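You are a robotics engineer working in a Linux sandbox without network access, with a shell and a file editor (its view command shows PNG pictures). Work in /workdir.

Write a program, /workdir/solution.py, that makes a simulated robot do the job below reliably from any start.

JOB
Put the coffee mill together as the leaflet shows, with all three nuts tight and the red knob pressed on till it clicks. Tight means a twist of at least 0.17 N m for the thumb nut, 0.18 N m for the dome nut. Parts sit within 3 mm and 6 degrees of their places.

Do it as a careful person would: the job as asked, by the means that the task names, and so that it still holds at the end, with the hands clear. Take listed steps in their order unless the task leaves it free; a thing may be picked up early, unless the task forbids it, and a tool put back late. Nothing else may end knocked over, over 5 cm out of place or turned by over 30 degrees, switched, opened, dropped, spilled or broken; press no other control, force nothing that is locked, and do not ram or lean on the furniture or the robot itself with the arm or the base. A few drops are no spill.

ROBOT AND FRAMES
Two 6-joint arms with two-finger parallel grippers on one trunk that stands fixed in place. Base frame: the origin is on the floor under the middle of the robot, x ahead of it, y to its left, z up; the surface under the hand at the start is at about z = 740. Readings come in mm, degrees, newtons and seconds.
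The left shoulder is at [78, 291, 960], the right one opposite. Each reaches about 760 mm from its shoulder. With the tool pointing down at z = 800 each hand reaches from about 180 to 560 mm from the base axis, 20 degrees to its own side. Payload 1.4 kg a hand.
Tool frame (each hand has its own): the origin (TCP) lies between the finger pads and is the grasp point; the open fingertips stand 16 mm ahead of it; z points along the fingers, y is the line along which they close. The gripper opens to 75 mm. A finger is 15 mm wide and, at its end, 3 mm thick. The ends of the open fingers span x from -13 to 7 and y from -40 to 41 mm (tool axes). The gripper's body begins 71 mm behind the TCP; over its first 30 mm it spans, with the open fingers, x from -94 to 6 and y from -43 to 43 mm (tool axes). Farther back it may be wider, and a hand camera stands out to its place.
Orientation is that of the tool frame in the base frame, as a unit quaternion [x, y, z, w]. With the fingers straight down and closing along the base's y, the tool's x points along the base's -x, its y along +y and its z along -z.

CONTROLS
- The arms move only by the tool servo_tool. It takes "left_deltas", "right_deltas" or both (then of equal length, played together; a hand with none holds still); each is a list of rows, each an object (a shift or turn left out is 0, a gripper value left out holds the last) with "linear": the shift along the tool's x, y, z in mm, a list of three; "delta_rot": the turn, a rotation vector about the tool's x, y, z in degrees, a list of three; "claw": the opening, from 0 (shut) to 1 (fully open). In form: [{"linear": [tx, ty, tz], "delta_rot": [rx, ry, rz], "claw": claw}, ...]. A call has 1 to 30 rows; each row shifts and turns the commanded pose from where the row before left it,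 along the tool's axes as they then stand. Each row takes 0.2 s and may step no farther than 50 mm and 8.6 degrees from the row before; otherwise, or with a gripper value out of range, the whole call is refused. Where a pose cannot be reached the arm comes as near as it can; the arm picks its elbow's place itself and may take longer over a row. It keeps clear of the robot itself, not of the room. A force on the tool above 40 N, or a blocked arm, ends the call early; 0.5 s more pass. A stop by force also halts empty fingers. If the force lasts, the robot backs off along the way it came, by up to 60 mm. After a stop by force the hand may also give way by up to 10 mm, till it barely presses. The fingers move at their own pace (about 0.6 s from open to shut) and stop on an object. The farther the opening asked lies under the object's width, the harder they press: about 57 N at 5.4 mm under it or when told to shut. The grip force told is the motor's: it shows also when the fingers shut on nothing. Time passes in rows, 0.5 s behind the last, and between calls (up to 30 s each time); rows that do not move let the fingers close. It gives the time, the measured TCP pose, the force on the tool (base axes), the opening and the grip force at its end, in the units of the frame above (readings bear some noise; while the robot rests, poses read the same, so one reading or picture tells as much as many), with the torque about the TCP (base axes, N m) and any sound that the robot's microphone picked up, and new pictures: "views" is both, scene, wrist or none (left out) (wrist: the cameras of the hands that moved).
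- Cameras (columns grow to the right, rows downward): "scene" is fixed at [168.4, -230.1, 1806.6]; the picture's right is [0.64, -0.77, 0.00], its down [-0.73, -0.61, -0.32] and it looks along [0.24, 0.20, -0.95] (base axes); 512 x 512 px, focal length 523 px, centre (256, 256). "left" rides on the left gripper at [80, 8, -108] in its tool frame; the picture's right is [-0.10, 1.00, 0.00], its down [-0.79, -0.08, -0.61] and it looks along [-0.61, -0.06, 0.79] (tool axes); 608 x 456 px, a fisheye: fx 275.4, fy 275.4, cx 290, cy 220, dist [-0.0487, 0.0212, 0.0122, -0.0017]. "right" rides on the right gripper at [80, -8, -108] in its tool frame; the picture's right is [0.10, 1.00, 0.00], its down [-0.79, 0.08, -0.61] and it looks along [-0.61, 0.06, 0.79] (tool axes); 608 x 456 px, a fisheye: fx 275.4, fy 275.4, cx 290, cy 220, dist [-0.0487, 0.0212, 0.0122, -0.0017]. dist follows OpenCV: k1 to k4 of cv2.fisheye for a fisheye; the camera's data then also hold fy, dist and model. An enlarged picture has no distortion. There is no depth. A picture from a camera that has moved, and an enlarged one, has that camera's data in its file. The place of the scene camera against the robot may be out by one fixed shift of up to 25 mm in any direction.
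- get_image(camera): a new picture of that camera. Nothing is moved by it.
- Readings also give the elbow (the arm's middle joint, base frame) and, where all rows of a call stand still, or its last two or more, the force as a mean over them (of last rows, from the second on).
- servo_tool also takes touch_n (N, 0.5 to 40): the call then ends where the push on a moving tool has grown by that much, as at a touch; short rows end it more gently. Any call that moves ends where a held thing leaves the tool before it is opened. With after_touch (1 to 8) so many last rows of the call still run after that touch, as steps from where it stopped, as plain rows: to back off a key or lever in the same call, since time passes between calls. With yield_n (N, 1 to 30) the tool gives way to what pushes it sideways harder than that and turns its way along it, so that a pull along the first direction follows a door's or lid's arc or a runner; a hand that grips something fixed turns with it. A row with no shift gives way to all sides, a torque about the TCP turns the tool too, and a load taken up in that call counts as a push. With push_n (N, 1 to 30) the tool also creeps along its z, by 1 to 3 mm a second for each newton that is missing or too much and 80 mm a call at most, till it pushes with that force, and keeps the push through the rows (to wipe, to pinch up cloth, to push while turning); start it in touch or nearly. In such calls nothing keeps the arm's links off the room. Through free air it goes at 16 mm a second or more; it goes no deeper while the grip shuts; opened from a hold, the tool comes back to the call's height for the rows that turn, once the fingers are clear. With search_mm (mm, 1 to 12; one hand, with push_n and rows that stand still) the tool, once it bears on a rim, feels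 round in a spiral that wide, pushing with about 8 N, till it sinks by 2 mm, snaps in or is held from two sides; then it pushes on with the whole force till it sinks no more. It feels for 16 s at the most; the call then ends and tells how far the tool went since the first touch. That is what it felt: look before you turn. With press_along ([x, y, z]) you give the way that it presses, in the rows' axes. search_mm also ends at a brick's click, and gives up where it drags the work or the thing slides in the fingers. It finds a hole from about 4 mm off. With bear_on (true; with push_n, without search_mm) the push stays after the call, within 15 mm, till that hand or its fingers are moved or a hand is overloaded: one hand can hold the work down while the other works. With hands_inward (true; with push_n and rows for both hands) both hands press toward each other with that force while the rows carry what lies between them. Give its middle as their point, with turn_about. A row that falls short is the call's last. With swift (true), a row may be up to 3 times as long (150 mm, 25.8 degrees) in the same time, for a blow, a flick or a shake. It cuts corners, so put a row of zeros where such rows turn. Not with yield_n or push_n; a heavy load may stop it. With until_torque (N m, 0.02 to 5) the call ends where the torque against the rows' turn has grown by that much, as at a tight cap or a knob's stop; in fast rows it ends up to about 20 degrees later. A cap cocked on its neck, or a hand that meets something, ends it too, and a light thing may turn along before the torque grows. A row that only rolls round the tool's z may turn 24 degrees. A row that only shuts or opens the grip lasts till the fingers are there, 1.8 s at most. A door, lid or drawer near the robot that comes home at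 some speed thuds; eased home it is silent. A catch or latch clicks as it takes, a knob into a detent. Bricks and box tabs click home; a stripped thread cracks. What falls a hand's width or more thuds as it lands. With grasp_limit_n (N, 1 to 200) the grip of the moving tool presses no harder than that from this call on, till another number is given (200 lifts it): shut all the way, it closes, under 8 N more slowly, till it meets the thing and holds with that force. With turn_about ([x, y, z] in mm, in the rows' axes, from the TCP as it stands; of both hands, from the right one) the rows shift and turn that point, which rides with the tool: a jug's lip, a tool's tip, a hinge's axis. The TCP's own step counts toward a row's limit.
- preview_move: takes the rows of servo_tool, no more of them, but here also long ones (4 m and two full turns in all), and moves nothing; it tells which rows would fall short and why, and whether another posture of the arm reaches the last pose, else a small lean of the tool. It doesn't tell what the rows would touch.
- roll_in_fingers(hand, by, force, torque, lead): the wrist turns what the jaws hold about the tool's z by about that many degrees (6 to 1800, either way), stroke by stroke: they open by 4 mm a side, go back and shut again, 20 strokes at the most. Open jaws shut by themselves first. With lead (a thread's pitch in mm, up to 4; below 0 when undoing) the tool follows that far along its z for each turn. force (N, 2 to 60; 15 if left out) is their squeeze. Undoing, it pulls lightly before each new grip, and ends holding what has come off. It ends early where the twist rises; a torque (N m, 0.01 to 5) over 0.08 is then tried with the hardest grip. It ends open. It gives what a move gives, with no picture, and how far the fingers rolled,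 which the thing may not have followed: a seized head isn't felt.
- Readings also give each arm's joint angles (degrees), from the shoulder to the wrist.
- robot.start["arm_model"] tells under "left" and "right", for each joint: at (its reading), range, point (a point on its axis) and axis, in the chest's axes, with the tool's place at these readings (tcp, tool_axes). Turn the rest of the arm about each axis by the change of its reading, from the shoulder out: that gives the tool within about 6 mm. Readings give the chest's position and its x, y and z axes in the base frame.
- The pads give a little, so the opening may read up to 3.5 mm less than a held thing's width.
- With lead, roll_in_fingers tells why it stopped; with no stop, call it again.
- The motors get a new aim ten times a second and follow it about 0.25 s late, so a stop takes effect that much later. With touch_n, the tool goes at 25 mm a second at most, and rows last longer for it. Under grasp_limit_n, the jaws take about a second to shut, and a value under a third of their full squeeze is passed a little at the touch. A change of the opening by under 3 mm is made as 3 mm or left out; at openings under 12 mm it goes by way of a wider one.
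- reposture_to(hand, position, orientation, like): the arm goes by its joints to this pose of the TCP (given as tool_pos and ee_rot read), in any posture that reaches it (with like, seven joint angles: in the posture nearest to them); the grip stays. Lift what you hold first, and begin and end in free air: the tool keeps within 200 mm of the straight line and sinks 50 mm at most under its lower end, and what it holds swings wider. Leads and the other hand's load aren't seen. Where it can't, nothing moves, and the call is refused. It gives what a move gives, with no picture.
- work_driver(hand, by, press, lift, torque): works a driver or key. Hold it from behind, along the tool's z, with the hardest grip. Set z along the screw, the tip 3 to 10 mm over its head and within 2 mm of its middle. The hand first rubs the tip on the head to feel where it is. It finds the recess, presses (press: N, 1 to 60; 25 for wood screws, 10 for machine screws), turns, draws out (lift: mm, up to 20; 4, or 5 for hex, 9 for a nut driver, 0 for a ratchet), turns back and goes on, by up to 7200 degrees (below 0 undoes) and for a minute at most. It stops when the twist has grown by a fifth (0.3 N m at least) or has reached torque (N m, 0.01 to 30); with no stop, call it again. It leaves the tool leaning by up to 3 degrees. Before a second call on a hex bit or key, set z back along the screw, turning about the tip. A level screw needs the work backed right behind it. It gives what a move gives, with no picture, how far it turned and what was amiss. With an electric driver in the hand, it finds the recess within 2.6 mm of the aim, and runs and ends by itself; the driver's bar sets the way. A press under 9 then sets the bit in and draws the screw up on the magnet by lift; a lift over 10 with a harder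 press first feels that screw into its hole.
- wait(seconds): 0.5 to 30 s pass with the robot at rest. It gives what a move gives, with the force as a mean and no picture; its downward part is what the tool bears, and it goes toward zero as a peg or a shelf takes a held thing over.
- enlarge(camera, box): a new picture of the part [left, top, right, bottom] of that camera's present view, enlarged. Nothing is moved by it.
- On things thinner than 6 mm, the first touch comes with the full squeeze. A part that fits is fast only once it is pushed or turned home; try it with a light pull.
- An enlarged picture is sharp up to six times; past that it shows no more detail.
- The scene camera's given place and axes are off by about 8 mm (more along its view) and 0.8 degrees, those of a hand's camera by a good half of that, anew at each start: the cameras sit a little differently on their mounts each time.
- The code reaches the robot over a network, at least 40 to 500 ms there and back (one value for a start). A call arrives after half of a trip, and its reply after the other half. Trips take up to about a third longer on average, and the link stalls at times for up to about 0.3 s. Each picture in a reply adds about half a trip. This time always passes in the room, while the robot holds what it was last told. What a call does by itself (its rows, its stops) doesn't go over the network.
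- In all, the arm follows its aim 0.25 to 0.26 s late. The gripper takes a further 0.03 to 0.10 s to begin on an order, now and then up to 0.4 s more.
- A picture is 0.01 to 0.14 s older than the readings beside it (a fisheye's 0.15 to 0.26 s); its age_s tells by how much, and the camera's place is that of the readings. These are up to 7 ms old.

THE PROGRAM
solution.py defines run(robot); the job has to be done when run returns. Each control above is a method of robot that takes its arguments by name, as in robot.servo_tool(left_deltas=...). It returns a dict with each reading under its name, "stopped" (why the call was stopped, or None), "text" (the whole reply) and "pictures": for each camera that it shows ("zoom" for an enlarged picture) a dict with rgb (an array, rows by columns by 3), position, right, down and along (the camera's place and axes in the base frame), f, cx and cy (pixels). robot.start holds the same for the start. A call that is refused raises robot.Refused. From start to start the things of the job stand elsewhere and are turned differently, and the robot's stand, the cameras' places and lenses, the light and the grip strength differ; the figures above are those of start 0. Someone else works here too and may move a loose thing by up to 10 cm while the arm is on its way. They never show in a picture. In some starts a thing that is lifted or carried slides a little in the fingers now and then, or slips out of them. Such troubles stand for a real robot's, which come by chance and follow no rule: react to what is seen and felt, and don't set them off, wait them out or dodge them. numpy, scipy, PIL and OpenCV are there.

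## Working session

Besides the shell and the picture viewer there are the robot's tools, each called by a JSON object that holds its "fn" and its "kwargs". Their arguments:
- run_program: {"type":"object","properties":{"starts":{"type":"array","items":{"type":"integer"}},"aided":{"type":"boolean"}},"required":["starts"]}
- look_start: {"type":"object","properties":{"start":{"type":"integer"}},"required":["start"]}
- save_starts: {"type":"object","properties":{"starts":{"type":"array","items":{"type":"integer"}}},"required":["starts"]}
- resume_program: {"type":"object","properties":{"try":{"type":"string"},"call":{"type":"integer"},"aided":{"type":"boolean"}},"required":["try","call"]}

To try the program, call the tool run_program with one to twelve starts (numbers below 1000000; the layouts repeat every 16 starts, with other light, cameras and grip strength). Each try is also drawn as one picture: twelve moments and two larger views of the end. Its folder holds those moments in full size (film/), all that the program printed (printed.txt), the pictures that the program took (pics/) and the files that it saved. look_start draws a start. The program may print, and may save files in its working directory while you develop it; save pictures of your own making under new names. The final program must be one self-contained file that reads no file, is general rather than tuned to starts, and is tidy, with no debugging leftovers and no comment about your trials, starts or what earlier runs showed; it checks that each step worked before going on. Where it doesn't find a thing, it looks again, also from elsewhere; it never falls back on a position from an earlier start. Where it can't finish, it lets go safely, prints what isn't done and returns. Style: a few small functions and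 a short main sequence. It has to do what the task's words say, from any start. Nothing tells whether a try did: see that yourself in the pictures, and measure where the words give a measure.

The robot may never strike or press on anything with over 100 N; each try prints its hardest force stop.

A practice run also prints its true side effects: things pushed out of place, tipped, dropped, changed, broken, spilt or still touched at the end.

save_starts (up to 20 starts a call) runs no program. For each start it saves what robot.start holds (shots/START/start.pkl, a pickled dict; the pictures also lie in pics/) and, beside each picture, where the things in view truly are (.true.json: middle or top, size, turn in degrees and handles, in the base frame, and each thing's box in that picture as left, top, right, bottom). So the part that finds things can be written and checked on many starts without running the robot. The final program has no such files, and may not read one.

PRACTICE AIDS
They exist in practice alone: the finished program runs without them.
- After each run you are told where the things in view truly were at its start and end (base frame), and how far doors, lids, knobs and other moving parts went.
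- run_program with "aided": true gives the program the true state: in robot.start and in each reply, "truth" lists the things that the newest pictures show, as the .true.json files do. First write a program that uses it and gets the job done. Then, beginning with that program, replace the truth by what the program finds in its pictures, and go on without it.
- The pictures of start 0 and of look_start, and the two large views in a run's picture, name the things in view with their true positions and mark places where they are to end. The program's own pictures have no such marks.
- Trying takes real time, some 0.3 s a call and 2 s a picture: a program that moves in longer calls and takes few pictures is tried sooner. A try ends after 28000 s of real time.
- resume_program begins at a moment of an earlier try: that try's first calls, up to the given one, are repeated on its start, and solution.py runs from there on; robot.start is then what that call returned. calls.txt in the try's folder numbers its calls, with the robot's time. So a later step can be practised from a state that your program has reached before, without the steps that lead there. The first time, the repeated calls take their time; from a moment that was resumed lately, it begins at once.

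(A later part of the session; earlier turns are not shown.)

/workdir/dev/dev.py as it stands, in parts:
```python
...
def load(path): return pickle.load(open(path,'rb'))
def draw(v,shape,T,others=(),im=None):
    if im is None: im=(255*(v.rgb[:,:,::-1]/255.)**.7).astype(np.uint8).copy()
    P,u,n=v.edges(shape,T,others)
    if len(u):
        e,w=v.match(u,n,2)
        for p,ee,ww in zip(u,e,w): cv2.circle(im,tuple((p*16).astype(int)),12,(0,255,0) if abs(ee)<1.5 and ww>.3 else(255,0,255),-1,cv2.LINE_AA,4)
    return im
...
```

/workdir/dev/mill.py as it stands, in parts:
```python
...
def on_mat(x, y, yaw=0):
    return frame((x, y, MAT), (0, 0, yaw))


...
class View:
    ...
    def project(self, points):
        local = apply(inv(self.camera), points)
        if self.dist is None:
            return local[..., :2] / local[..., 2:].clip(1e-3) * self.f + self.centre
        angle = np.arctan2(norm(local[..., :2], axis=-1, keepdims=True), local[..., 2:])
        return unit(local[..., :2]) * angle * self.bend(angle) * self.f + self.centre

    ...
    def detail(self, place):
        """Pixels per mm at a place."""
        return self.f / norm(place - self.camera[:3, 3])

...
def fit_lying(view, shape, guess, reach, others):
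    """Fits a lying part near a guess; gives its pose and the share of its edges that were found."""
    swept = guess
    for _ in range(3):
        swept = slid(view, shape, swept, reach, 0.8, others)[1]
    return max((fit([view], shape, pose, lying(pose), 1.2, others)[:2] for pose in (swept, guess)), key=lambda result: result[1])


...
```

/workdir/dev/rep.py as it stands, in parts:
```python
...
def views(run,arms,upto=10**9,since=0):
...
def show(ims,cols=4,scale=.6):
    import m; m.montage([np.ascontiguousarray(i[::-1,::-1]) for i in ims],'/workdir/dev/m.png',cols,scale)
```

```bash
cd /workdir; cat src/k_screwing.py src/l_case.py src/m_crank.py src/z_main.py; cat dev/dev.py dev/build.py dev/rep.py dev/l.sh dev/v.sh dev/m.py dev/j.py
```

```text
# ---------------------------------------------------------------- screwing

STUDS = ((48, 48), (-48, -48))
PITCHES = {"thumb nut": 0.8, "dome nut": 1.0}
TIGHT = 0.22


def stroke(side, case, stud):
    """By how many degrees an upright hand can turn a thumb nut, between the hopper and its wrist's limit."""
    out = apply(case, (*stud, 0))[:2] - shoulder(side)[:2]
    aside = abs(wrap(heading(case[:2, :2] @ stud) - heading(out)))
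    return min(120, 173 - aside) * (230 < norm(out) < 440)


class Screwing:
    """Turns a nut, which the fingers hold over its thread, stroke by stroke."""

    def __init__(self, fitting):
        self.fitting, self.bench, self.arm, self.nut = fitting, fitting.bench, fitting.arm, fitting.part
        self.grip, self.height, self.angle = inv(self.nut.local), fitting.miss()[2], 0
        self.width = GRIPS[self.nut.kind][0][2]
        self.find_ends()

    def hand(self, angle, height):
        return self.fitting.base.pose @ self.fitting.seat @ frame((0, 0, height), (0, 0, angle)) @ self.grip

    def find_ends(self):
        """How far the hand can turn either way."""
        skin, self.ends = gripper(self.width + 10).skin, []
        for way in (5, -5):
            angle = self.angle
            while abs(angle) < 200:
                hand = self.hand(angle + way, 0)
                if leeway(self.arm.solve(hand)) < 6 or self.bench.room(apply(hand, skin[skin[:, 2] < 5]), [self.nut]) < 6.5:
                    break
                angle += way
            self.ends.append(angle)
        log("ends", self.ends)

    def turn_to(self, angle, height, pace=15, **options):
        angles = np.linspace(self.angle, angle, int(abs(angle - self.angle) / pace) + 2)[1:]
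        self.angle = angle
        self.arm.follow([self.arm.solve(self.hand(a, height)) for a in angles], swift=pace > 8, **options)

    def back_to(self, angle):
        self.turn_to(angle, self.height, 20, width=self.width + 10)
        self.nut.carrier is self.arm and self.nut.put(self.hand(0, self.height) @ inv(self.grip), self.bench.case)

    def twist(self):
        return self.arm.reply[self.arm.side + "_ft_torque"][2]

    def see_nut(self):
        """Measures how high the nut stands over its seat."""
        view = self.arm.look(self.nut.middle(), 75)
        see_mill(self.bench, view)
        seat, others = self.fitting.base.pose @ self.fitting.seat, self.bench.solids([self.nut])
        pose, found, _ = max((fit([view], self.nut.shape, above(seat, height), within((0.3, 0.3, 3), 0.3), 1, others)
                              for height in np.arange(0, self.height + 3, 1.5)), key=lambda result: result[1])
        log("nut", self.nut, view, pose, found, others, untwist(inv(seat) @ pose))
        if found < 0.45:
            raise Lost(self.nut, "is not on its thread")
        self.height = max(0, (inv(seat) @ pose)[2, 3])
        self.nut.put(pose, self.bench.case)

    def start(self):
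        """Presses the nut on and turns it till the thread has it."""
        entry = self.fitting.entries[0]
        for _ in range(3):
            self.turn_to(self.ends[0], entry + 4)
            self.fitting.seat, self.ends, self.angle = self.fitting.seat @ turn(z=self.angle), np.subtract(self.ends, self.angle), 0
            self.fitting.aim(entry + 3, 0.6)
            self.grip = inv(self.nut.local)
            self.arm.move(self.hand(0, entry - 7))
            log("pressed", self.fitting.miss())
            self.turn_to(self.ends[1], entry - 8, 7)
            self.height = self.fitting.miss()[2]
            log("started", self.fitting.miss())
            if self.height < entry - 2.5:
                return
            self.arm.move(self.hand(self.angle, entry + 4))
        raise Failed(f"the {self.nut.kind} does not take")

    def run_down(self):
        """Turns the nut with a light grip till it sinks no more."""
        per_stroke = PITCHES[self.nut.kind] * (self.ends[0] - self.ends[1]) / 360
        for _ in range(12):
            self.back_to(self.ends[0])
            self.arm.resync()
            self.see_nut()
            if self.height < 0.5:
                return
            for k in range(int(np.clip(self.height / per_stroke, 1, 4))):
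                k and self.back_to(self.ends[0])
                self.turn_to(self.ends[1], self.height, width=self.width - 2.5)
                self.height = max(0, self.height - per_stroke)
                log("stroke", self.twist(), self.arm.width, self.arm.reply[self.arm.side + "_finger_force"], self.fitting.bench.case.pose[:2, 3], self.arm.way(self.hand(self.angle, self.height), (0, 0, 0), 1))

    def tighten(self):
        """Turns the nut slowly with a firm grip till it resists enough."""
        for _ in range(8):
            self.arm.settle(self.hand(self.angle, self.height), 1)
            self.arm.jaws(0)
            while self.angle > self.ends[1] + 25:
                self.turn_to(self.angle - 25, self.height, 5)
                log("firm", self.twist())
                if self.twist() > TIGHT + 0.06:
                    return
            self.back_to(self.ends[0])
        raise Failed(f"the {self.nut.kind} does not get tight")

    def leave(self):
        self.arm.relax()
        self.arm.jaws(self.width + 10)
        self.see_nut()
        self.arm.move(above(self.arm.pose, 30))


def screw_thumb_nut(bench, nut):
    free = [stud for stud in STUDS if all(norm(other.local[:2, 3] - stud) > 9 for other in bench.named("thumb nut") if other.fitted)]
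    stud = min(free, key=lambda stud: norm(apply(bench.case.pose, (*stud, 0)) - nut.middle()))
    arm = max(bench.arms, key=lambda arm: stroke(arm.side, bench.case.pose, stud))
    screwing = Screwing(Fitting(bench, nut, ROUND, stud, lambda grip: grip.arm is arm and slant(grip.pose) < 4))
    screwing.start()
    screwing.run_down()
    screwing.tighten()
    screwing.leave()
    nut.fitted = True
# ---------------------------------------------------------------- the case and its drawer

DRAWER_HOME = shift(0, -62, 12)


def awkwardness(case):
    """How hard it is for upright hands to turn the three nuts when the case stands so; at 9 they can't."""
    reach = min(norm(case[:2, 3] - shoulder(side)[:2]) for side in SIDES)
    strokes = [max(stroke(side, case, stud) for side in SIDES) for stud in STUDS]
    if not 260 < reach < 375 or min(strokes) < 50:
        return 9
    return sum(100 / stroke for stroke in strokes) - 1.6 + max(0, reach - 355) / 40 + abs(case[1, 3]) / 400


def pushes(bench):
    """The ways of setting the shut fingers against the drawer's pull."""
    for yaw, tilt, lean_out in product(range(0, 360, 30), (0, 16, 32, 48), (5, 20)):
        hand = about((0, 0, 19), (lean_out, 0, 0)) @ pinching((0, 0, 19), yaw, tilt)
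        skin = apply(hand, gripper(0).skin)
        for arm in bench.arms:
            yield Grip(arm, shift(y=-26.7 - skin[skin[:, 2] < 33, 1].max()) @ hand, -SPARE)


def drawer_fits(bench, case):
    """Tells whether the hands can slide the drawer in when the case stands so."""
    trial, drawer = Bench(bench.arms, case), Thing("drawer", case @ DRAWER_HOME)
    trial.things += [thing for thing in bench.things if thing.kind not in SHAPES]
    out = case[:3, :3] @ (0, -1, 0)
    return (min(thing.gap(drawer.skin() + 125 * out) for thing in trial.things[1:]) > 12
            and any(grip.ease(trial, frame(out * DRAWER_LEFT_OUT) @ drawer.pose, 80 * out + (0, 0, 30), ()) > 0.6
                    for grip in grips(trial, drawer, drawer.pose, (0, 16, 32)) if grip.pose[1, 3] < 10)
            and any(push.ease(trial, drawer.pose, 65 * out + (0, 0, 20), ()) > 0.5 for push in pushes(trial)))


def zone(start, goal, lane):
    """The corners of the ground that the case needs on its way, and the drawer before it."""
    corners = [apply(between(start, goal, share), list(product((-70, 70), (-70, 70), [0]))) for share in np.linspace(0, 1, 13)]
    return corners + [apply(goal, list(product((-44, 44), (-200, -70), [0])))] * lane


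def stand_for(bench, lane):
    """The best pose for the case, with a lane for the drawer or handy for the nuts, and what is in the way."""
    now, options = on_mat(*bench.case.pose[:2, 3], heading(bench.case.pose[:3, 0])), []
    for dx, dy, by in product(range(-300, 141, 20), range(-160, 161, 20), range(-180, 180, 12)):
        case = shift(dx, dy) @ now @ turn(z=by)
        effort = (np.hypot(dx, dy) / 250 + abs(by) / 150 + (by / 130) ** 2 + 1) * any((dx, dy, by))
        later = min(awkwardness(case), 1.8 + norm(case[:2, 3] - (300, 0)) / 250 if lane else 9)
        if bench.trunk.pose[0, 3] + 265 < case[0, 3] < 600 and later < 9:
            options.append((effort + later, case, any((dx, dy, by))))
    things = [thing for thing in bench.things if thing.carrier is None and thing not in (bench.case, bench.trunk)]
    costs = [{"spindle": 2.5, "drawer": 1.5}.get(thing.kind, 1) if thing.kind in KIT else 99 for thing in things]
    marks = np.array([footprint([thing.skin()], 16) for thing in things] + [~bench.inside(-5)])
    marks[:, footprint([bench.case.skin()], 3)] = False
    lane_marks = marks & np.array([thing.kind != "drawer" for thing in things] + [True])[:, None, None]
    best = (50, None, [])
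    for effort, case, moves in sorted(options, key=lambda option: option[0]):
        if effort < best[0]:
            blocking = marks[:, footprint(zone(now, case, False))].any(1) | lane_marks[:, footprint(zone(case, case, lane))].any(1)
            cost = effort + np.dot(costs + [99], blocking)
            if cost < best[0] and (not lane or drawer_fits(bench, case)):
                best = (cost, case if moves else None, [thing for thing, blocks in zip(things, blocking) if blocks])
    if best[0] == 50:
        raise Failed("there is no good place for the case")
    return best[1:]


def skim(bench, goal):
    """Carries the case toward a pose, just over the mat, as far as one grip serves."""
    case = bench.case
    pairs = rated(bench, case, case.pose, grips(bench, case, case.pose, TILTS[:6]))
    for share in (1, 0.7, 0.5, 0.3):
        stop = between(level(case.pose), goal, share)
        halfway = between(level(case.pose), goal, share / 2)
        plan = choose(bench, case, [pair for pair in pairs if pair[1].ease(bench, halfway, hover(case), [case]) > 0], [stop], hover(case))
        if plan:
            break
    else:
        raise Failed("no grip serves for the case")
    grip, arm = plan[0], plan[0].arm
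    log("skim", arm.side, share, slant(grip.pose), grip.pose[:3, 3], stop[:2, 3], heading(stop[:3, 0]))
    take(bench, case, grip)
    start = level(case.pose)
    arm.move(above(start @ inv(case.local), 14))
    log("lifted", untwist(inv(start) @ case.pose))
    steps = int(norm(untwist(inv(start) @ stop) / (10, 10, 10, 4, 4, 4))) + 1
    arm.follow([arm.solve(above(between(start, stop, k / steps) @ inv(case.local), 14)) for k in range(1, steps + 1)])
    log("skimmed", untwist(inv(stop) @ case.pose))
    arm.move(above(stop @ inv(case.local), 1))
    log("lowered", untwist(inv(stop) @ case.pose))
    let_go(arm, case, hover(case))
    find_case(bench, arm.look(case.middle(), 140))


def find_case(bench, view):
    pose, found, _ = see_case(view, bench.case.pose, bench.solids([bench.case]))
    log("case", bench.case, view, pose, found, [])
    if found < 0.5:
        raise Lost(bench.case, "is not where it was")
    bench.case.put(pose)


def stand_case(bench, lane):
    """Clears the ground that is needed and moves the case, if it does not stand well."""
    goal, blocking = stand_for(bench, lane)
    stand = bench.case.pose if goal is None else goal
    log("stand", stand[:2, 3], heading(stand[:3, 0]), goal is None, [thing.kind for thing in blocking])
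    middle = footprint(zone(stand, stand if awkwardness(stand) < 1.8 else frame((300, 0, MAT), (0, 0, heading(stand[:3, 0]))), False), 20)
    bench.reserved = footprint(zone(level(bench.case.pose), stand, lane), 20) | middle
    for part in sorted(blocking, key=lambda part: -norm(part.middle() - bench.case.middle())):
        carry(bench, part, shifting(bench, part, part.middle()))
    for _ in range(0 if goal is None else 4):
        skim(bench, goal)
        if norm(untwist(inv(goal) @ bench.case.pose)[[0, 1, 5]]) < 12:
            break


def push_home(bench, drawer):
    """Pushes the drawer in by its pull, with the shut fingers."""
    home = bench.case.pose @ DRAWER_HOME
    out = 9 - (inv(home) @ drawer.pose)[1, 3]
    push = max(pushes(bench), key=lambda push: push.ease(bench, home, -out * home[:3, 1], [drawer])
               * (1.2 if norm(push.arm.pose[:3, 3] - home[:3, 3]) < 200 else 1))
    arm = push.arm

    def hand(out, up=0):
        return bench.case.pose @ DRAWER_HOME @ shift(0, -out, up) @ push.pose

    log("push", arm.side, slant(push.pose), heading(push.pose[:3, 1]) - 90)
    arm.jaws(0)
    bench.travel(arm, hand(out, 25))
    see_mill(bench, arm.look(bench.case.middle(), 140))
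    arm.move(hand(out), 1.5)
    arm.follow(arm.straight(hand(-4), step=6))
    log("pushed", untwist(inv(hand(0)) @ arm.pose), arm.reply[arm.side + "_contact_force"])
    arm.move(hand(12))
    drawer.put(bench.case.pose @ DRAWER_HOME, bench.case)
    bench.travel(arm, raised(arm, arm.joints, 100))
    arm.jaws(OPEN)


def drawer_out(bench, drawer):
    """Measures how far the drawer stands out."""
    view = bench.watch(apply(bench.case.pose, (0, -85, 30)), 90, [drawer])
    see_mill(bench, view)
    home, others = bench.case.pose @ DRAWER_HOME, bench.solids([drawer])
    pose, found, _ = max((fit([view], drawer.shape, home @ shift(y=-out), within((1, 3, 1), 1), 1.5, others)
                          for out in range(0, 60, 3)), key=lambda result: result[1])
    log("drawer", drawer, view, pose, found, others, untwist(inv(home) @ pose))
    if found < 0.5:
        raise Lost(drawer, "is not in the case")
    drawer.put(pose, bench.case)
    return -(inv(home) @ pose)[1, 3]


def shut_drawer(bench, drawer):
    for _ in range(3):
        push_home(bench, drawer)
        if drawer_out(bench, drawer) < 1.5:
            drawer.fitted = True
            return
    raise Failed("the drawer does not go home")


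def insert_drawer(bench, drawer):
    stand_case(bench, True)
    fitting = Fitting(bench, drawer, [0], (0, -62))
    fitting.enter(fitting.entries[0], 16)
    fitting.look()
    fitting.slide(DRAWER_LEFT_OUT)
    fitting.look()
    fitting.leave()
    shut_drawer(bench, drawer)
# ---------------------------------------------------------------- the crank, its nut and its knob

def screw_dome_nut(bench, nut):
    arm = min(bench.arms, key=lambda arm: norm(bench.case.pose[:2, 3] - shoulder(arm.side)[:2]))
    screwing = Screwing(Fitting(bench, nut, ROUND, usable=lambda grip: grip.arm is arm and slant(grip.pose) < 4))
    screwing.start()
    screwing.run_down()
    screwing.tighten()
    screwing.leave()
    nut.fitted = True


def press_knob(bench, knob):
    fitting = Fitting(bench, knob, ROUND, (82, 0), lambda grip: slant(grip.pose) < 20)
    arm = fitting.arm
    fitting.enter(fitting.entries[0])
    fitting.slide(0)
    for force in (5, 10, 15, 20, 25, 30):
        arm.load = (arm.load[0], -force)
        arm.move(fitting.hand(0))
        log("press", force, fitting.miss(), arm.reply[arm.side + "_contact_force"], "click" in arm.reply["text"])
        if "click" in arm.reply["text"]:
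            break
    fitting.leave()
    knob.fitted = True
# ---------------------------------------------------------------- the job

STEPS = (
    ("drawer", insert_drawer),
    ("spindle", lambda bench, spindle: stand_case(bench, False) or mount(bench, spindle)),
    ("ring burr", lambda bench, ring: mount(bench, ring, (0, 180))),
    ("hopper", lambda bench, hopper: mount(bench, hopper, (45, 225))),
    ("thumb nut", screw_thumb_nut),
    ("thumb nut", screw_thumb_nut),
    ("bush", mount),
    ("lid", mount),
    ("collar", mount),
    ("crank", mount_crank),
    ("dome nut", screw_dome_nut),
    ("knob", press_knob),
)
"""development harness: counts calls, logs views, saves states"""
import sys,os,pickle,time,subprocess
os.environ['OMP_NUM_THREADS']=os.environ['OPENBLAS_NUM_THREADS']='1'
sys.path.insert(0,'/workdir/dev')
if 'runs' not in os.getcwd(): subprocess.run([sys.executable,'/workdir/dev/build.py'])
import mill
from mill import *
cv2.setNumThreads(1)
np.set_printoptions(precision=2,suppress=True,linewidth=220)
class Proxy:
    def __init__(s,robot): s.robot=robot; s.start=robot.start; s.n=0; s.Refused=robot.Refused; s.truth={}; s.see(robot.start)
    def see(s,r):
        for t in r.get('truth') or []: s.truth.setdefault(t['name'],{})[0 if t['name']!='thumb nut' else tuple(t['centre'])]=t
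    def __getattr__(s,k):
        if k.startswith('__') or k=='robot': raise AttributeError(k)
        def f(**kw):
            r=getattr(s.robot,k)(**kw); s.n+=1; s.see(r); s.last=r; return r
        return f
    def __getstate__(s): return dict(n=s.n,truth=s.truth,start=None)
    def __setstate__(s,d): s.__dict__.update(d)
def _vstate(s):
    d=dict(s.__dict__); d['rgb']=cv2.imencode('.png',d['rgb'])[1]; d.pop('vivid'); d['grains']={}; return d
def _vset(s,d):
    View.__init__(s,dict(rgb=cv2.imdecode(d.pop('rgb'),1),f=0,cx=0,cy=0),None); s.__dict__.update(d)
View.__getstate__=_vstate; View.__setstate__=_vset
def save(name,obj): pickle.dump(obj,open(name+'.pkl','wb'))
def load(path): return pickle.load(open(path,'rb'))
def draw(v,shape,T,others=(),im=None):
    if im is None: im=(255*(v.rgb[:,:,::-1]/255.)**.7).astype(np.uint8).copy()
    P,u,n=v.edges(shape,T,others)
    if len(u):
        e,w=v.match(u,n,2)
        for p,ee,ww in zip(u,e,w): cv2.circle(im,tuple((p*16).astype(int)),12,(0,255,0) if abs(ee)<1.5 and ww>.3 else(255,0,255),-1,cv2.LINE_AA,4)
    return im
def plain(v): return (255*(v.rgb[::-1,::-1,::-1]/255.)**.7).astype(np.uint8).copy()
NAMES={'case':'mill case','drawer':'grounds drawer','spindle':'burr spindle','ring burr':'ring burr','hopper':'copper hopper','bush':'bearing bush','lid':'hopper lid','collar':'notched collar','crank':'mill crank','thumb nut':'thumb nut','dome nut':'dome nut','knob':'crank knob'}
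def true_pose(name,t): return on_mat(*t['centre'][:2],t['yaw'])@shift(*{'drawer':(0,-39),'crank':(-41,0)}.get(name,(0,0)))
def _tstate(s):
    d=dict(s.__dict__)
    if s.kind in SHAPES: d['shape']=None
    return d
def _tset(s,d):
    s.__dict__.update(d)
    if s.shape is None: s.shape=SHAPES[s.kind]
Thing.__getstate__=_tstate; Thing.__setstate__=_tset
ROBOT=[None]; COUNT=[0]
def _log(tag,*a):
    n=ROBOT[0].n if ROBOT[0] else 0
    if tag=='joints':
        r=a[0].reply; sd=a[0].side
        if ROBOT[0]: open('joints.txt','a').write(' '.join('%.3f'%x for x in [n,r.get('clock',0),SIDES[sd],*a[0].joints,*a[0].order,*r[sd+'_contact_force'],*r[sd+'_ft_torque'],a[0].width])+'\n')
    elif len(a)>1 and isinstance(a[1],View):
        part,v,T,found,others=a[:5]; COUNT[0]+=1
        d=untwist(inv(part.pose@frame(part.shape.middle()))@T@frame(part.shape.middle()))
        print(f'[{n}] {tag} {part.kind} #{COUNT[0]} found {found:.2f} moved {np.round(d,1)} at {np.round(T[:3,3],1)} lean {lean(T):.1f}',*a[5:])
        if ROBOT[0]:
            os.makedirs('v',exist_ok=True); cv2.imwrite(f'v/{COUNT[0]:03d}.jpg',draw(v,part.shape,T,others)[::-1,::-1])
    else: print(f'[{n}] {tag}',*[np.round(x,2) if isinstance(x,(float,np.ndarray)) else x for x in a])
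mill.log=log=_log
def begin(robot,state=None):
    """returns proxy and bench; state: path of a checkpoint"""
    robot=Proxy(robot); ROBOT[0]=robot; sys.stdout=open('log.txt','a',buffering=1)
    if state is None: return robot,None
    robot.n,b=load('/workdir/runs/'+state+'.pkl')
    for a in b.arms: a.robot=robot
    for t in b.named('trunk'): t.shape=TRUNK
    return robot,b
def mark(name,b): save(name,(ROBOT[0].n,b)); print('== checkpoint',name,ROBOT[0].n)
def peek(name,arm,place=None,radius=0):
    v=arm.look(place,radius); os.makedirs('v',exist_ok=True); cv2.imwrite(f'v/{name}.jpg',plain(v)); return v
def _astate(s):
    d=dict(s.__dict__); d['reply']=None; d['lens']={k:(v if k!='rgb' else np.zeros((456,608,3),np.uint8)[:456]) for k,v in d['lens'].items()}; return d
Arm.__getstate__=_astate
import traceback
def attempt(f,*a,**k):
    try: f(*a,**k); return True
    except Exception as e: print('!!',traceback.format_exc()); say('!!',ROBOT[0].n,repr(e)); return False
def brief(r,side): return {k:v for k,v in r.items() if k not in('text','pictures','truth') and not k.startswith(('chest','left' if side=='right' else 'right')) and 'elbow' not in k}
START=int(os.getcwd().split('start')[-1]) if 'start' in os.getcwd() else -1
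def say(*a): print(*a); print(*a,file=sys.__stdout__)
import glob,sys,re
src='\n\n'.join(open(f).read().rstrip('\n')+'\n' for f in sorted(glob.glob('/workdir/src/*.py')))
open('/workdir/dev/mill.py','w').write(src+'\n\ndef log(*a): pass\n')
if len(sys.argv)>1: open('/workdir/solution.py','w').write(re.sub(r'(?m)^ *log\(.*\n','',src))
"""rebuilds the views of a run from its pictures"""
from dev import *
import glob,json
def picture(f):
    d=json.load(open(f[:-4]+'.json')); d['rgb']=cv2.imread(f)[:,:,::-1].copy(); return d
def views(run,arms,upto=10**9,since=0):
    run='/workdir/runs/'+run
    calls=[int(l.split()[0]) for l in open(run+'/calls.txt') if l.split()[-1] in('get_image','enlarge')]
    pics=sorted([f for f in glob.glob(run+'/pics/*.png') if not os.path.basename(f).startswith('000')],key=lambda f:int(os.path.basename(f).split('_')[0]))
    J=np.loadtxt(run+'/joints.txt',ndmin=2); calls=calls[len(calls)-len(pics):] if len(calls)>len(pics) else calls
    out={}; k=0
    for n,f in zip(calls,pics):
        if n>upto: break
        while k<len(J) and J[k,0]<n:
            a=arms[int(J[k,2]<0)]; a.track(J[k,3:9]); a.width=J[k,21]; k+=1
        if n<since: continue
        p=picture(f); a=min(arms,key=lambda a:norm(apply(forward(a.side,a.joints),a.mount[:3,3])-p['position']))
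        v=View(p,a.camera(),hand_shape(round(a.width)).placed(a.pose)); v.arm,v.joints,v.flank=a,a.joints,a.flank; out[n]=v
    return out
def show(ims,cols=4,scale=.6):
    import m; m.montage([np.ascontiguousarray(i[::-1,::-1]) for i in ims],'/workdir/dev/m.png',cols,scale)
#!/bin/bash
# l.sh RUN from to: compact log
awk -v a=$2 -v b=$3 '{ if (match($0,/^\[[0-9]+\]/)) n=substr($0,2,RLENGTH-2)+0; if (n>=a && n<=b) print }' /workdir/runs/$1/log.txt | grep -v -E "route|^  File|^    |Traceback|^$" | sed -E 's/\[ +/[/g; s/ +/ /g; s/ \]/]/g; s/\. / /g; s/\.\]/]/g; s/found //; s/moved /d/' | cut -c1-${W:-150}
#!/bin/bash
# v.sh COLS SCALE [run dir] [names...]: montage of logged overlays
d=${3:-$(ls -d /workdir/runs/* | tail -1)}; [ -d "$d" ] || d=$(ls -d /workdir/runs/$3* | tail -1)
c=$1; s=$2; shift; shift; shift
if [ $# -gt 0 ]; then f=""; for n in "$@"; do f="$f $(ls $d/v/$n.jpg)"; done; else f=$(ls $d/v/*.jpg); fi
python /workdir/dev/m.py $c $s $f
import sys, cv2, numpy as np
def montage(files,out,cols=3,scale=1.0):
    ims=[cv2.imread(f) if isinstance(f,str) else f for f in files]
    h=max(i.shape[0] for i in ims); w=max(i.shape[1] for i in ims)
    rows=(len(ims)+cols-1)//cols
    can=np.zeros((rows*h,cols*w,3),np.uint8)
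    for k,i in enumerate(ims):
        i=i.copy()
        if isinstance(files[k],str): cv2.putText(i,files[k].split('/')[-1][:-4],(5,20),0,0.7,(0,255,255),2)
        can[(k//cols)*h:(k//cols)*h+i.shape[0],(k%cols)*w:(k%cols)*w+i.shape[1]]=i
    if scale!=1: can=cv2.resize(can,None,fx=scale,fy=scale,interpolation=cv2.INTER_AREA)
    cv2.imwrite(out,can)
if __name__=='__main__':
    montage(sys.argv[3:],'/workdir/dev/m.png',int(sys.argv[1]),float(sys.argv[2]))
import sys,glob; import numpy as np
np.set_printoptions(precision=2,suppress=True,linewidth=220,floatmode='fixed',sign=' ')
d=np.loadtxt(sorted(glob.glob('/workdir/runs/'+sys.argv[1]+'*/joints.txt'))[-1],ndmin=2)
for r in d:
    if int(sys.argv[2])<=r[0]<=int(sys.argv[3]): print(int(r[0]),'%.0f'%r[1],'LR'[int(r[2]<0)],r[3:9],'lead',r[9:15]-r[3:9],'F',np.round(r[15:18],1),'M',r[18:21],r[21])
```

```bash
cd /workdir/dev; ls; ls ../runs | tail -20; cat leaf.py; cat mock.py; ./l.sh 030_start5 0 2000 | tail -40
```

```text
__pycache__
armerr.py
build.py
cal.pkl
cal0.pkl
cal12.pkl
cal14.pkl
calfit.py
casefit.py
casefits.pkl
casefits2.pkl
dev.py
dimfit.py
ed.py
j.py
kin.py
l.sh
lay.py
leaf.png
leaf.py
lib0.py
m.png
m.py
mill.py
mock.py
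mosaic.png
parts.png
parts0.py
parts1.py
r.sh
rect.py
rep.py
sh.py
sheet.py
sheet0.png
sheet1.png
side.py
t.py
t2.py
v.sh
vis0.py
022_start6
023_start6
024_start6
025_start6
026_start1
026_start11
026_start6
027_start11
028_start6
029_start1
029_start14
029_start3
029_start7
030_start1
030_start11
030_start13
030_start2
030_start5
030_start6
030_start8
import cv2, json, numpy as np
d='runs/001_start0/pics/'
S=5.12
can=np.zeros((int(512*S),int(512*S),3),np.uint8)
for i in range(1,15):
    j=json.load(open(d+'%03d_zoom.json'%i)); im=cv2.imread(d+'%03d_zoom.png'%i)
    k=523.4*S/j['f']
    M=np.array([[k,0,256*S-k*j['cx']],[0,k,256*S-k*j['cy']]])
    w=cv2.warpAffine(im,M,can.shape[1::-1],flags=cv2.INTER_CUBIC)
    m=cv2.warpAffine(np.ones((512,512),np.uint8),M,can.shape[1::-1],flags=cv2.INTER_NEAREST)
    m=cv2.erode(m,np.ones((5,5)))
    can[m>0]=w[m>0]
cv2.imwrite('dev/mosaic.png',can)
src=np.float32([[268,28],[461,151],[386,262],[237,158]])*S
dst=np.float32([[0,0],[1500,0],[1500,1100],[0,1100]])
cv2.imwrite('dev/leaf.png',cv2.warpPerspective(can,cv2.getPerspectiveTransform(src,dst),(1500,1100),flags=cv2.INTER_CUBIC))
cv2.imwrite('dev/parts.png',can[int(110*S):int(380*S),int(100*S):int(420*S)])
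"""kinematic mock: checks the planning logic on the saved layouts"""
import os; os.environ['OMP_NUM_THREADS']=os.environ['OPENBLAS_NUM_THREADS']='1'
from dev import *
import dev, lay
class Mock:
    def __init__(s,S):
        s.start=load(f'/workdir/shots/{S}/start.pkl'); s.r=dict(s.start); s.r['text']='click'; s.r['stopped']=None; s.t=0; s.expect=0; s.b=None; s.hits=set()
        s.T={k:frame(s.start[k+'_tool_pos'],Rotation.from_quat(s.start[k+'_ee_rot']).as_rotvec(degrees=True)) for k in SIDES}
    def reply(s):
        for k in SIDES:
            T=s.T[k]; a=[a for a in s.b.arms if a.side==k][0]; q=inverse(k,T); T=forward(k,q+a.sag(q+a.sag(q+a.sag(q)))) if a.load[1] else T
            s.r[k+'_tool_pos']=T[:3,3]; s.r[k+'_ee_rot']=Rotation.from_matrix(T[:3,:3]).as_quat(); s.r[k+'_ft_torque']=[0,0,.4]
        return dict(s.r)
    def reposture_to(s,**k): s.t+=1.5; return s.reply()
    def servo_tool(s,**k):
        s.t+=.7
        for side in SIDES:
            a=[a for a in s.b.arms if a.side==side][0]
            for row in k.get(side+'_deltas',[]):
                s.t+=.2
                if 'claw' in row: s.r[side+'_grip_width']=max(row['claw']*75,s.expect if row['claw']*75<s.expect else 0)
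                if 'linear' in row:
                    s.T[side]=s.T[side]@frame(row['linear'],row['delta_rot']); q=inverse(side,s.T[side])
                    if leeway(q)<0: s.hits.add(('LIMIT',side))
                    elif CHECK:
                        q=q+a.sag(q+a.sag(q+a.sag(q))); H=a.hand(q); load=s.b.carried(a); P=apply(H,gripper(round(s.r[side+'_grip_width'])).skin)
                        for t in s.b.things:
                            if t in load: continue
                            g=t.gap(P)
                            if g<-1.5 and not(t.kind in('thumb nut','dome nut','drawer') and t.carrier) and not(t is s.b.case and s.r[side+'_grip_width']>40 and abs(apply(inv(t.pose),H[:3,3])[2]-110)<15): s.hits.add(('hand',t.kind,round(g)))
                            for l in load:
                                if t.carrier is None and t is not s.b.case and t.gap(apply(H@l.local,l.shape.skin))<0: s.hits.add((l.kind,t.kind))
        return s.reply()
CHECK=len(sys.argv)>2
def layout(S,arms,robot):
    ts=lay.things(S); back={v:k for k,v in NAMES.items()}
    t=[t for t in ts if t['name']=='mill case'][0]; b=Bench(arms,true_pose('case',t)); robot.b=b
    LY=frame((0,0,12.9),(0,78,0))@shift(z=-20)
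    for t in ts:
        k=back.get(t['name'])
        if k=='knob': b.things.append(Thing(k,resting(k,(*t['centre'][:2],MAT),t['yaw']+90,78)))
        elif k and k!='case': b.things.append(Thing(k,true_pose(k,t)))
        elif t['name']=='spindle rest': b.things.append(Thing('block',true_pose('b',t)))
    if not b.named('block'): b.things.append(Thing('block',on_mat(535,-128)))
    bx,by=b.named('block')[0].pose[:2,3]; mid=by+150; fx=bx+65
    b.things.append(Thing('leaflet',on_mat(fx,mid+54*(S==2)),Shape().solid([(x,y,z) for x,z in((0,0),(-4,8),(130,268),(195,0)) for y in(-215,215)])))
    b.bounds=np.array([[max(158,fx-400),mid-325],[fx+195,mid+325]])
    b.things.append(Thing('kerb',on_mat(0,mid+325+165),Shape().block((100,800),(-150,150),(0,50))))
    return b
def go(S):
    mill.FRICTION=np.full(6,.01)
    robot=Mock(S); Arm.find_fingers=lambda s:None
    arms=[Arm(robot,s) for s in SIDES]; b=layout(S,arms,robot)
    def look(s,*a): robot.t+=.5
    Arm.look=look
    for n in('locate','see_mill','see_base','see_square','see_crank','find_case'): setattr(mill,n,lambda *a:None)
    mill.see_held=lambda *a:1; mill.drawer_out=lambda *a:0
    def check(s): s.part.put(s.hand(0)@s.part.local if 0 else s.part.pose,b.case); return s.miss()*0 if s.part.kind!='drawer' else s.miss()
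    Fitting.check=check
    def see_nut(s): s.nut.put(above(s.fitting.base.pose@s.fitting.seat,s.height),b.case)
    Screwing.see_nut=see_nut
    def take_(bench,part,grip): robot.expect=0; grip.arm.jaws(grip.opening); robot.expect=grip.width; take(bench,part,grip)
    mill.take=take_
    if not hasattr(Fitting,'hand0'):
        Fitting.hand0=Fitting.hand; Fitting.hand=lambda s,h,*a,**k: s.hand0(max(h,0),*a,**k)
    out=[]
    def lg(tag,*a):
        if tag=='stand': out.append(f'STAND{np.round(a[0]).astype(int)}{a[1]:.0f}{"=" if a[2] else ""}{a[3]}')
        if tag=='carry': out.append(f'carry:{a[0]}/{a[1][0]}{a[2]:.0f}>{a[3]:.0f}@{np.round(a[4][:2]).astype(int)}')
        if tag=='fetch': out.append(f'{a[0][:5]}/{a[1][0]}{a[2]:.0f}')
        if tag=='skim': out.append(f'skim/{a[0][0]}{a[2]:.0f}x{a[1]}')
        if tag=='push': out.append(f'push/{a[0][0]}{a[1]:.0f}^{a[2]:.0f}')
        if tag=='ends': out.append(f'<{a[0][0]-a[0][1]}>')
        if tag=='route' and a[2]<3: out.append(f'route!{a[2]:.0f}')
    mill.log=lg; t0=time.process_time()
    for a in arms: a.follow(swing(a.joints,lookout(a)))
    for kind,step in mill.STEPS[:int(os.environ.get('N',99))]:
        parts=[p for p in b.loose() if p.kind==kind]
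        if not parts: out.append('no '+kind); continue
        try: step(b,parts[0])
        except Failed as e: out.append('!!'+str(e)+str([f.name for f in traceback.extract_tb(e.__traceback__)][1:])); break
        if robot.hits: out.append('HIT'+str(sorted(robot.hits))); robot.hits=set()
    print(S,' '.join(out),f'| sim {robot.t:.0f} cpu {time.process_time()-t0:.0f}',flush=True)
if __name__=='__main__':
    for S in eval(sys.argv[1]): go(S)
[404] nut thumb nut #104 0.91 d[-0 -0 -0.7 0 0 0] at [373.5 -205.3 845.2] lean 0.4 [-0 -0.08 2.52 0 0.02 0]
[405] stroke 0.06 24.1 21.5 [364.13 -138.27] [0.4 -0.7 1.92 0.11 0.13 -0.76]
[407] stroke 0.1 23.8 19.5 [364.13 -138.27] [0.51 -0.79 1.73 0.04 0.22 -0.76]
[409] stroke 0.08 23.7 16.0 [364.13 -138.27] [0.79 -0.61 2.21 0.21 0.37 -0.75]
[411] stroke 0.06 24.1 21.4 [364.13 -138.27] [0.39 -0.48 1.9 0.04 0.22 -0.85]
[414] refit mill #105 0.95 d[0.5 0.5 -0 -0.1 -0.3 -0.3] at [363.8 -139.3 740] lean 0.7
[414] nut thumb nut #106 0.91 d[-0 -0 -1 0 0 0] at [373.1 -206.1 844.4] lean 0.7 [-0.03 -0.11 1.56 0.01 0.03 0]
[415] stroke 0.07 23.9 16.4 [363.8 -139.33] [0.05 -1.08 1.91 -0.03 0.11 -0.69]
[417] stroke 0.08 23.7 20.0 [363.8 -139.33] [0.61 -0.27 1.92 0.22 0.18 -0.68]
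[419] stroke 0.07 24.1 22.3 [363.8 -139.33] [0.64 -0.99 2.09 0.07 0.35 -0.77]
[421] stroke 0.09 23.8 16.7 [363.8 -139.33] [0.56 -1.49 2.23 -0.09 0.36 -0.94]
[424] refit mill #107 0.95 d[0.4 0.3 0.3 0 0.1 -0.3] at [363.9 -139.8 740.3] lean 0.6
[424] nut thumb nut #108 0.93 d[0 0 -0.6 -0 -0 0] at [372.8 -206.6 844.1] lean 0.6 [0.01 -0.1 0.99 -0.01 0.02 0]
[425] stroke 0.04 24.1 21.3 [363.94 -139.75] [0.15 -0.76 2.34 0.01 0.2 -0.65]
[427] stroke 0.03 23.9 21.0 [363.94 -139.75] [0.36 -0.94 1.88 -0.15 0.21 -0.82]
[429] stroke 0.1 23.7 15.3 [363.94 -139.75] [0.82 -0.36 1.82 0.17 0.19 -0.81]
[431] stroke 0.03 24.1 21.4 [363.94 -139.75] [0.83 -0.3 1.86 -0.14 0.22 -0.91]
[434] refit mill #109 0.93 d[0.6 0.5 -0.1 0.1 -0.2 -0.3] at [363.8 -140.9 740.2] lean 0.8
[434] nut thumb nut #110 0.91 d[0 0 -0.9 0 0 0] at [372.6 -207.4 843.4] lean 0.8 [0.01 -0.09 0.09 0.02 0.02 0]
[439] firm 0.06
[440] firm 0.05
[444] firm 0.07
[445] firm 0.02
[449] firm 0.0
[450] firm 0.04
[454] firm 0.08
[455] firm 0.27
[460] firm 0.4
[463] refit mill #111 0.93 d[-0.6 -1.8 -0.4 -0.3 0.4 0.2] at [362.7 -138.5 739.8] lean 0.6
[463] nut thumb nut #112 0.87 d[-0.1 0 0.3 -0 -0 -0] at [371.7 -205.8 842.7] lean 0.6 [-0.05 -0.06 0.42 0.02 0.01 0]
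== checkpoint 4 464
clock 544.8 989.7
[464] fetch thumb nut right 0.0
[468] locate thumb nut #113 0.80 d[0.9 -0.9 -0.7 -0.1 0.1 0.1] at [476.6 -345.8 740.3] lean 0.1
[471] locate thumb nut #114 0.84 d[0.4 -1 -0.3 -0.1 -0.1 0.2] at [477 -346.8 740] lean 0.2
[474] shut thumb nut 23.5 [0.25 0.98 -0 -0.38 -0.47 -0.02]
[476] refit thumb nut #115 0.83 d[-0.7 0.5 -0.2 -0.6 -0.2 -0] at [476 -346.2 756.4] lean 0.7
[478] refit mill #116 0.44 d[-0.2 0.1 -3.6 -0.1 -0.5 -0] at [362.3 -138.9 736.2] lean 1.0
mill.Lost: the case is not where it was
!! 478 Lost('the case is not where it was')
```

```bash
cd /workdir/dev; ./v.sh 3 0.8 030_start5 113 114 115 116
```

```text
(no output)
```

View /workdir/dev/m.png

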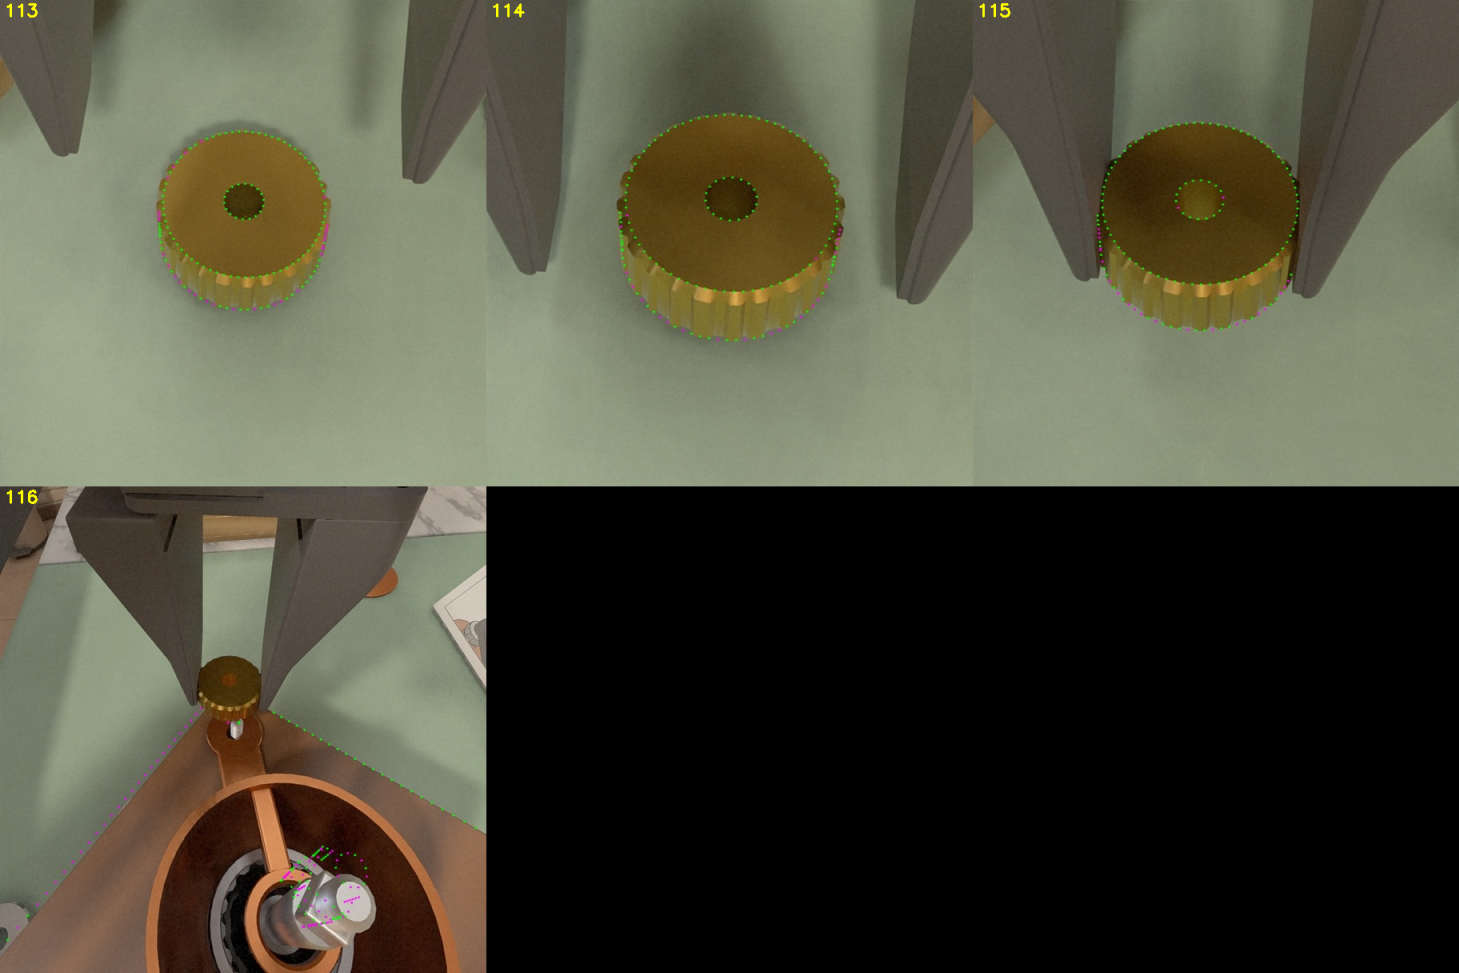

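View /workdir/dev/leaf.png

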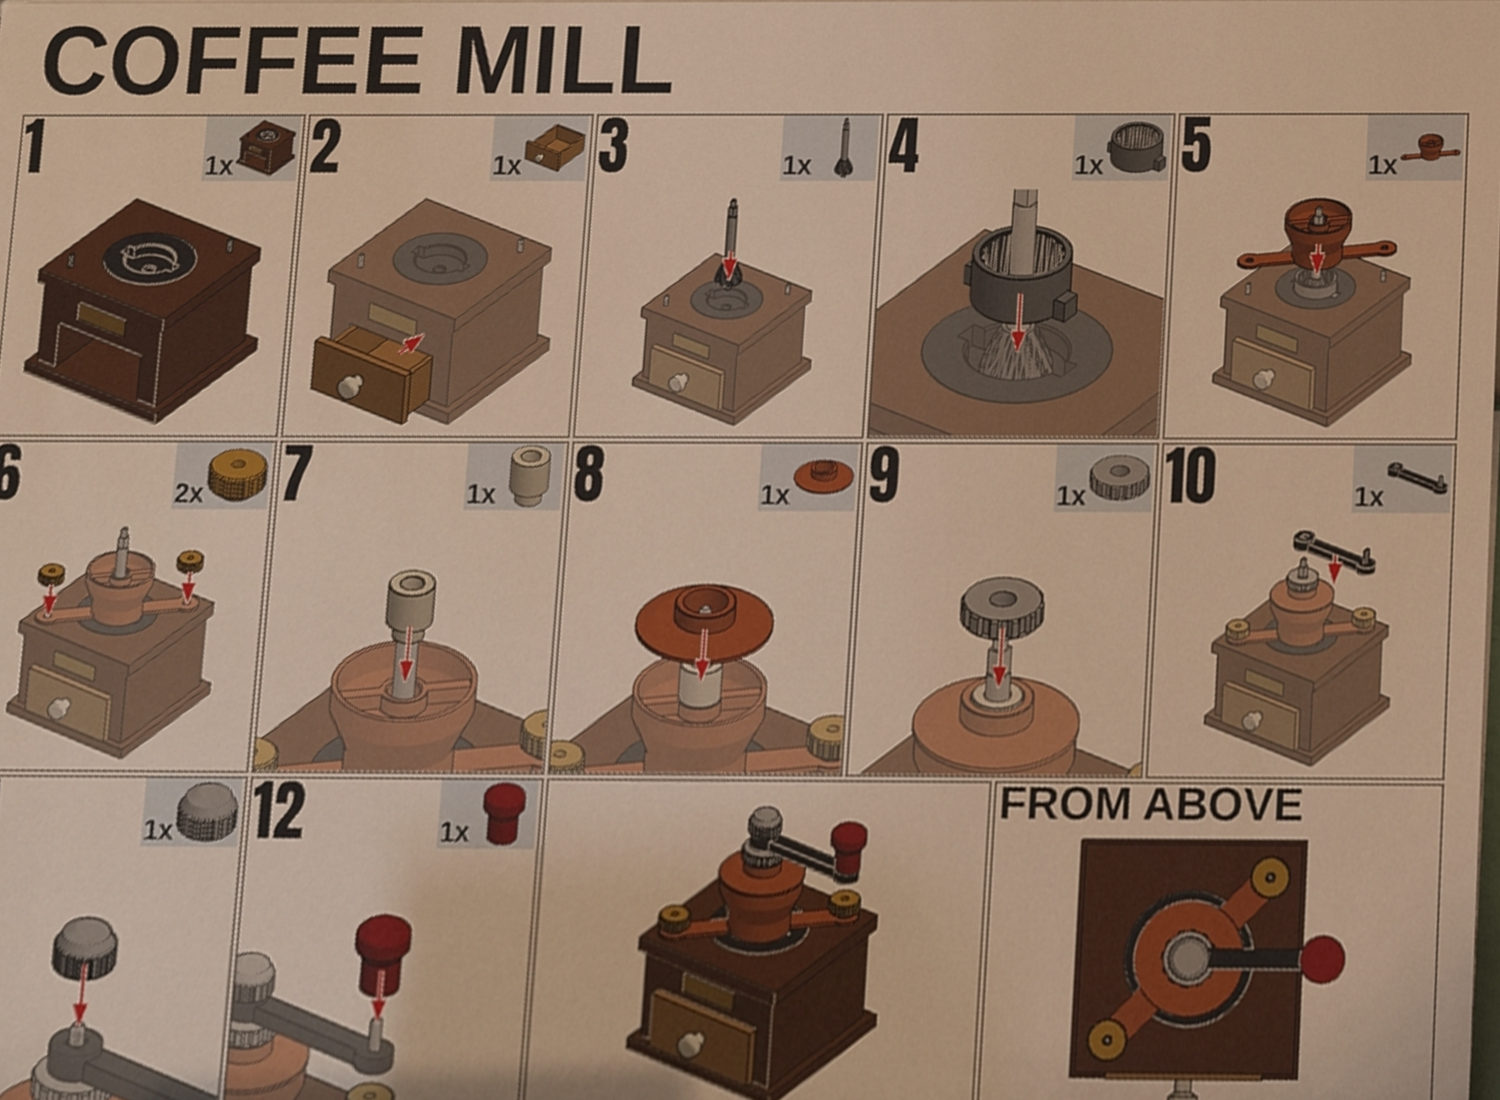

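```bash
cd /workdir/dev; grep -H "dome nut #" ../runs/030_*/log.txt | sed -E 's/ +/ /g' | cut -c9-140; cat ed.py r.sh
```

```text
030_start1/log.txt:[70] inspected dome nut #7 found 0.72 moved [ 0. 0. -0. -0. -0. -0.] at [355.1 -77.5 739.7] lean 0.1 [355. -75. 7
030_start1/log.txt:[72] inspected dome nut #8 found 0.68 moved [-0. 0. -0. 0. -0. -0.] at [354.9 -77.2 738.5] lean 0.1 [355.3 -77.53
030_start1/log.txt:[366] locate dome nut #109 found 0.46 moved [ 0.4 0.6 0.5 -0. -0.1 0.2] at [355.3 -76.6 739. ] lean 0.1
030_start1/log.txt:[387] inspected dome nut #110 found 0.70 moved [ 0. -0. -0. 0. -0. -0.] at [354.6 -78. 739.1] lean 0.1 [355. -75.
030_start1/log.txt:[389] inspected dome nut #111 found 0.69 moved [ 0. 0. -0. 0. 0. 0.] at [351.1 -76.6 757.2] lean 164.9 [354.81 -7
030_start1/log.txt:[392] locate dome nut #112 found 0.49 moved [ 3.6 1.6 0.4 -0. 0.7 -2.7] at [355. -76.4 757.2] lean 164.9
030_start11/log.txt:[68] inspected dome nut #6 found 0.79 moved [ 0. -0. 0. -0. -0. -0.] at [ 182.3 -143. 740.6] lean 0.2 [ 177.5 -1
030_start13/log.txt:[69] inspected dome nut #10 found 0.73 moved [ 0. -0. -0. 0. -0. -0.] at [410.5 -38.4 739.8] lean 0.1 [410. -37.
030_start13/log.txt:[71] inspected dome nut #11 found 0.74 moved [ 0. 0. -0. -0. -0. 0.] at [409.7 -37.4 739.9] lean 0.1 [410.74 -38
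030_start2/log.txt:[87] inspected dome nut #14 found 0.60 moved [ 0. -0. 0. 0. 0. -0.] at [ 225.9 -167. 739.2] lean 0.0 [ 225. -165.
030_start2/log.txt:[89] inspected dome nut #15 found 0.70 moved [-0. 0. 0. -0. -0. -0.] at [ 226. -167.4 738.8] lean 0.1 [ 226.11 -1
030_start5/log.txt:[69] inspected dome nut #9 found 0.74 moved [-0. -0. -0. -0. 0. -0.] at [ 421.8 -320.3 739.2] lean 0.1 [ 422.5 -3
030_start5/log.txt:[71] inspected dome nut #10 found 0.70 moved [ 0. 0. -0. -0. -0. 0.] at [ 421.4 -322.3 739.2] lean 0.2 [ 421.98 -
030_start6/log.txt:[74] inspected dome nut #9 found 0.68 moved [-0. 0. -0. -0. 0. -0.] at [ 522.3 -164.7 739.7] lean 0.1 [ 522.5 -16
030_start6/log.txt:[76] inspected dome nut #10 found 0.64 moved [-0. -0. -0. 0. -0. 0.] at [ 523.8 -168.4 739.6] lean 0.1 [ 522.53 -
030_start8/log.txt:[73] inspected dome nut #8 found 0.71 moved [ 0. 0. 0. -0. -0. 0.] at [ 311.6 -326.6 738.9] lean 0.2 [ 310. -325.
030_start8/log.txt:[75] inspected dome nut #9 found 0.62 moved [ 0. 0. 0. 0. 0. -0.] at [ 310.8 -326.3 739.3] lean 0.1 [ 311.88 -326
def edit(p,*pairs):
    p='/workdir/src/'+p; s=open(p).read()
    for a,b in pairs:
        assert s.count(a)==1,(p,a,s.count(a))
        s=s.replace(a,b)
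    open(p,'w').write(s)
#!/bin/bash
# cd to the newest run
ls -d /workdir/runs/* | tail -${1:-1}
```

```bash
cd /workdir/dev; cat > t.py <<'E'
from rep import *
n,b=load('/workdir/runs/030_start1/9.pkl')
V=views('030_start1',b.arms,400,364)
print(list(V))
ims=[]
for k in (366,387,389,392):
    v=V[k]; p=v.project(np.array([355,-77,748.])); r=int(22*v.detail(np.array([355,-77,748.])))
    x,y=p.astype(int); im=(255*(v.rgb[:,:,::-1]/255.)**.7).astype(np.uint8)
    T=fit_lying(v,SHAPES['dome nut'],on_mat(355,-77),10,[])[0]
    d=draw(v,SHAPES['dome nut'],T)
    for i in(im,d): ims.append(cv2.resize(i[max(0,y-r):y+r,max(0,x-r):x+r],(450,450),interpolation=cv2.INTER_CUBIC))
show(ims,4,.9)
E
python t.py
```

```text
[366, 370, 372, 374, 376, 379, 381, 383, 385, 387, 389, 392]
```

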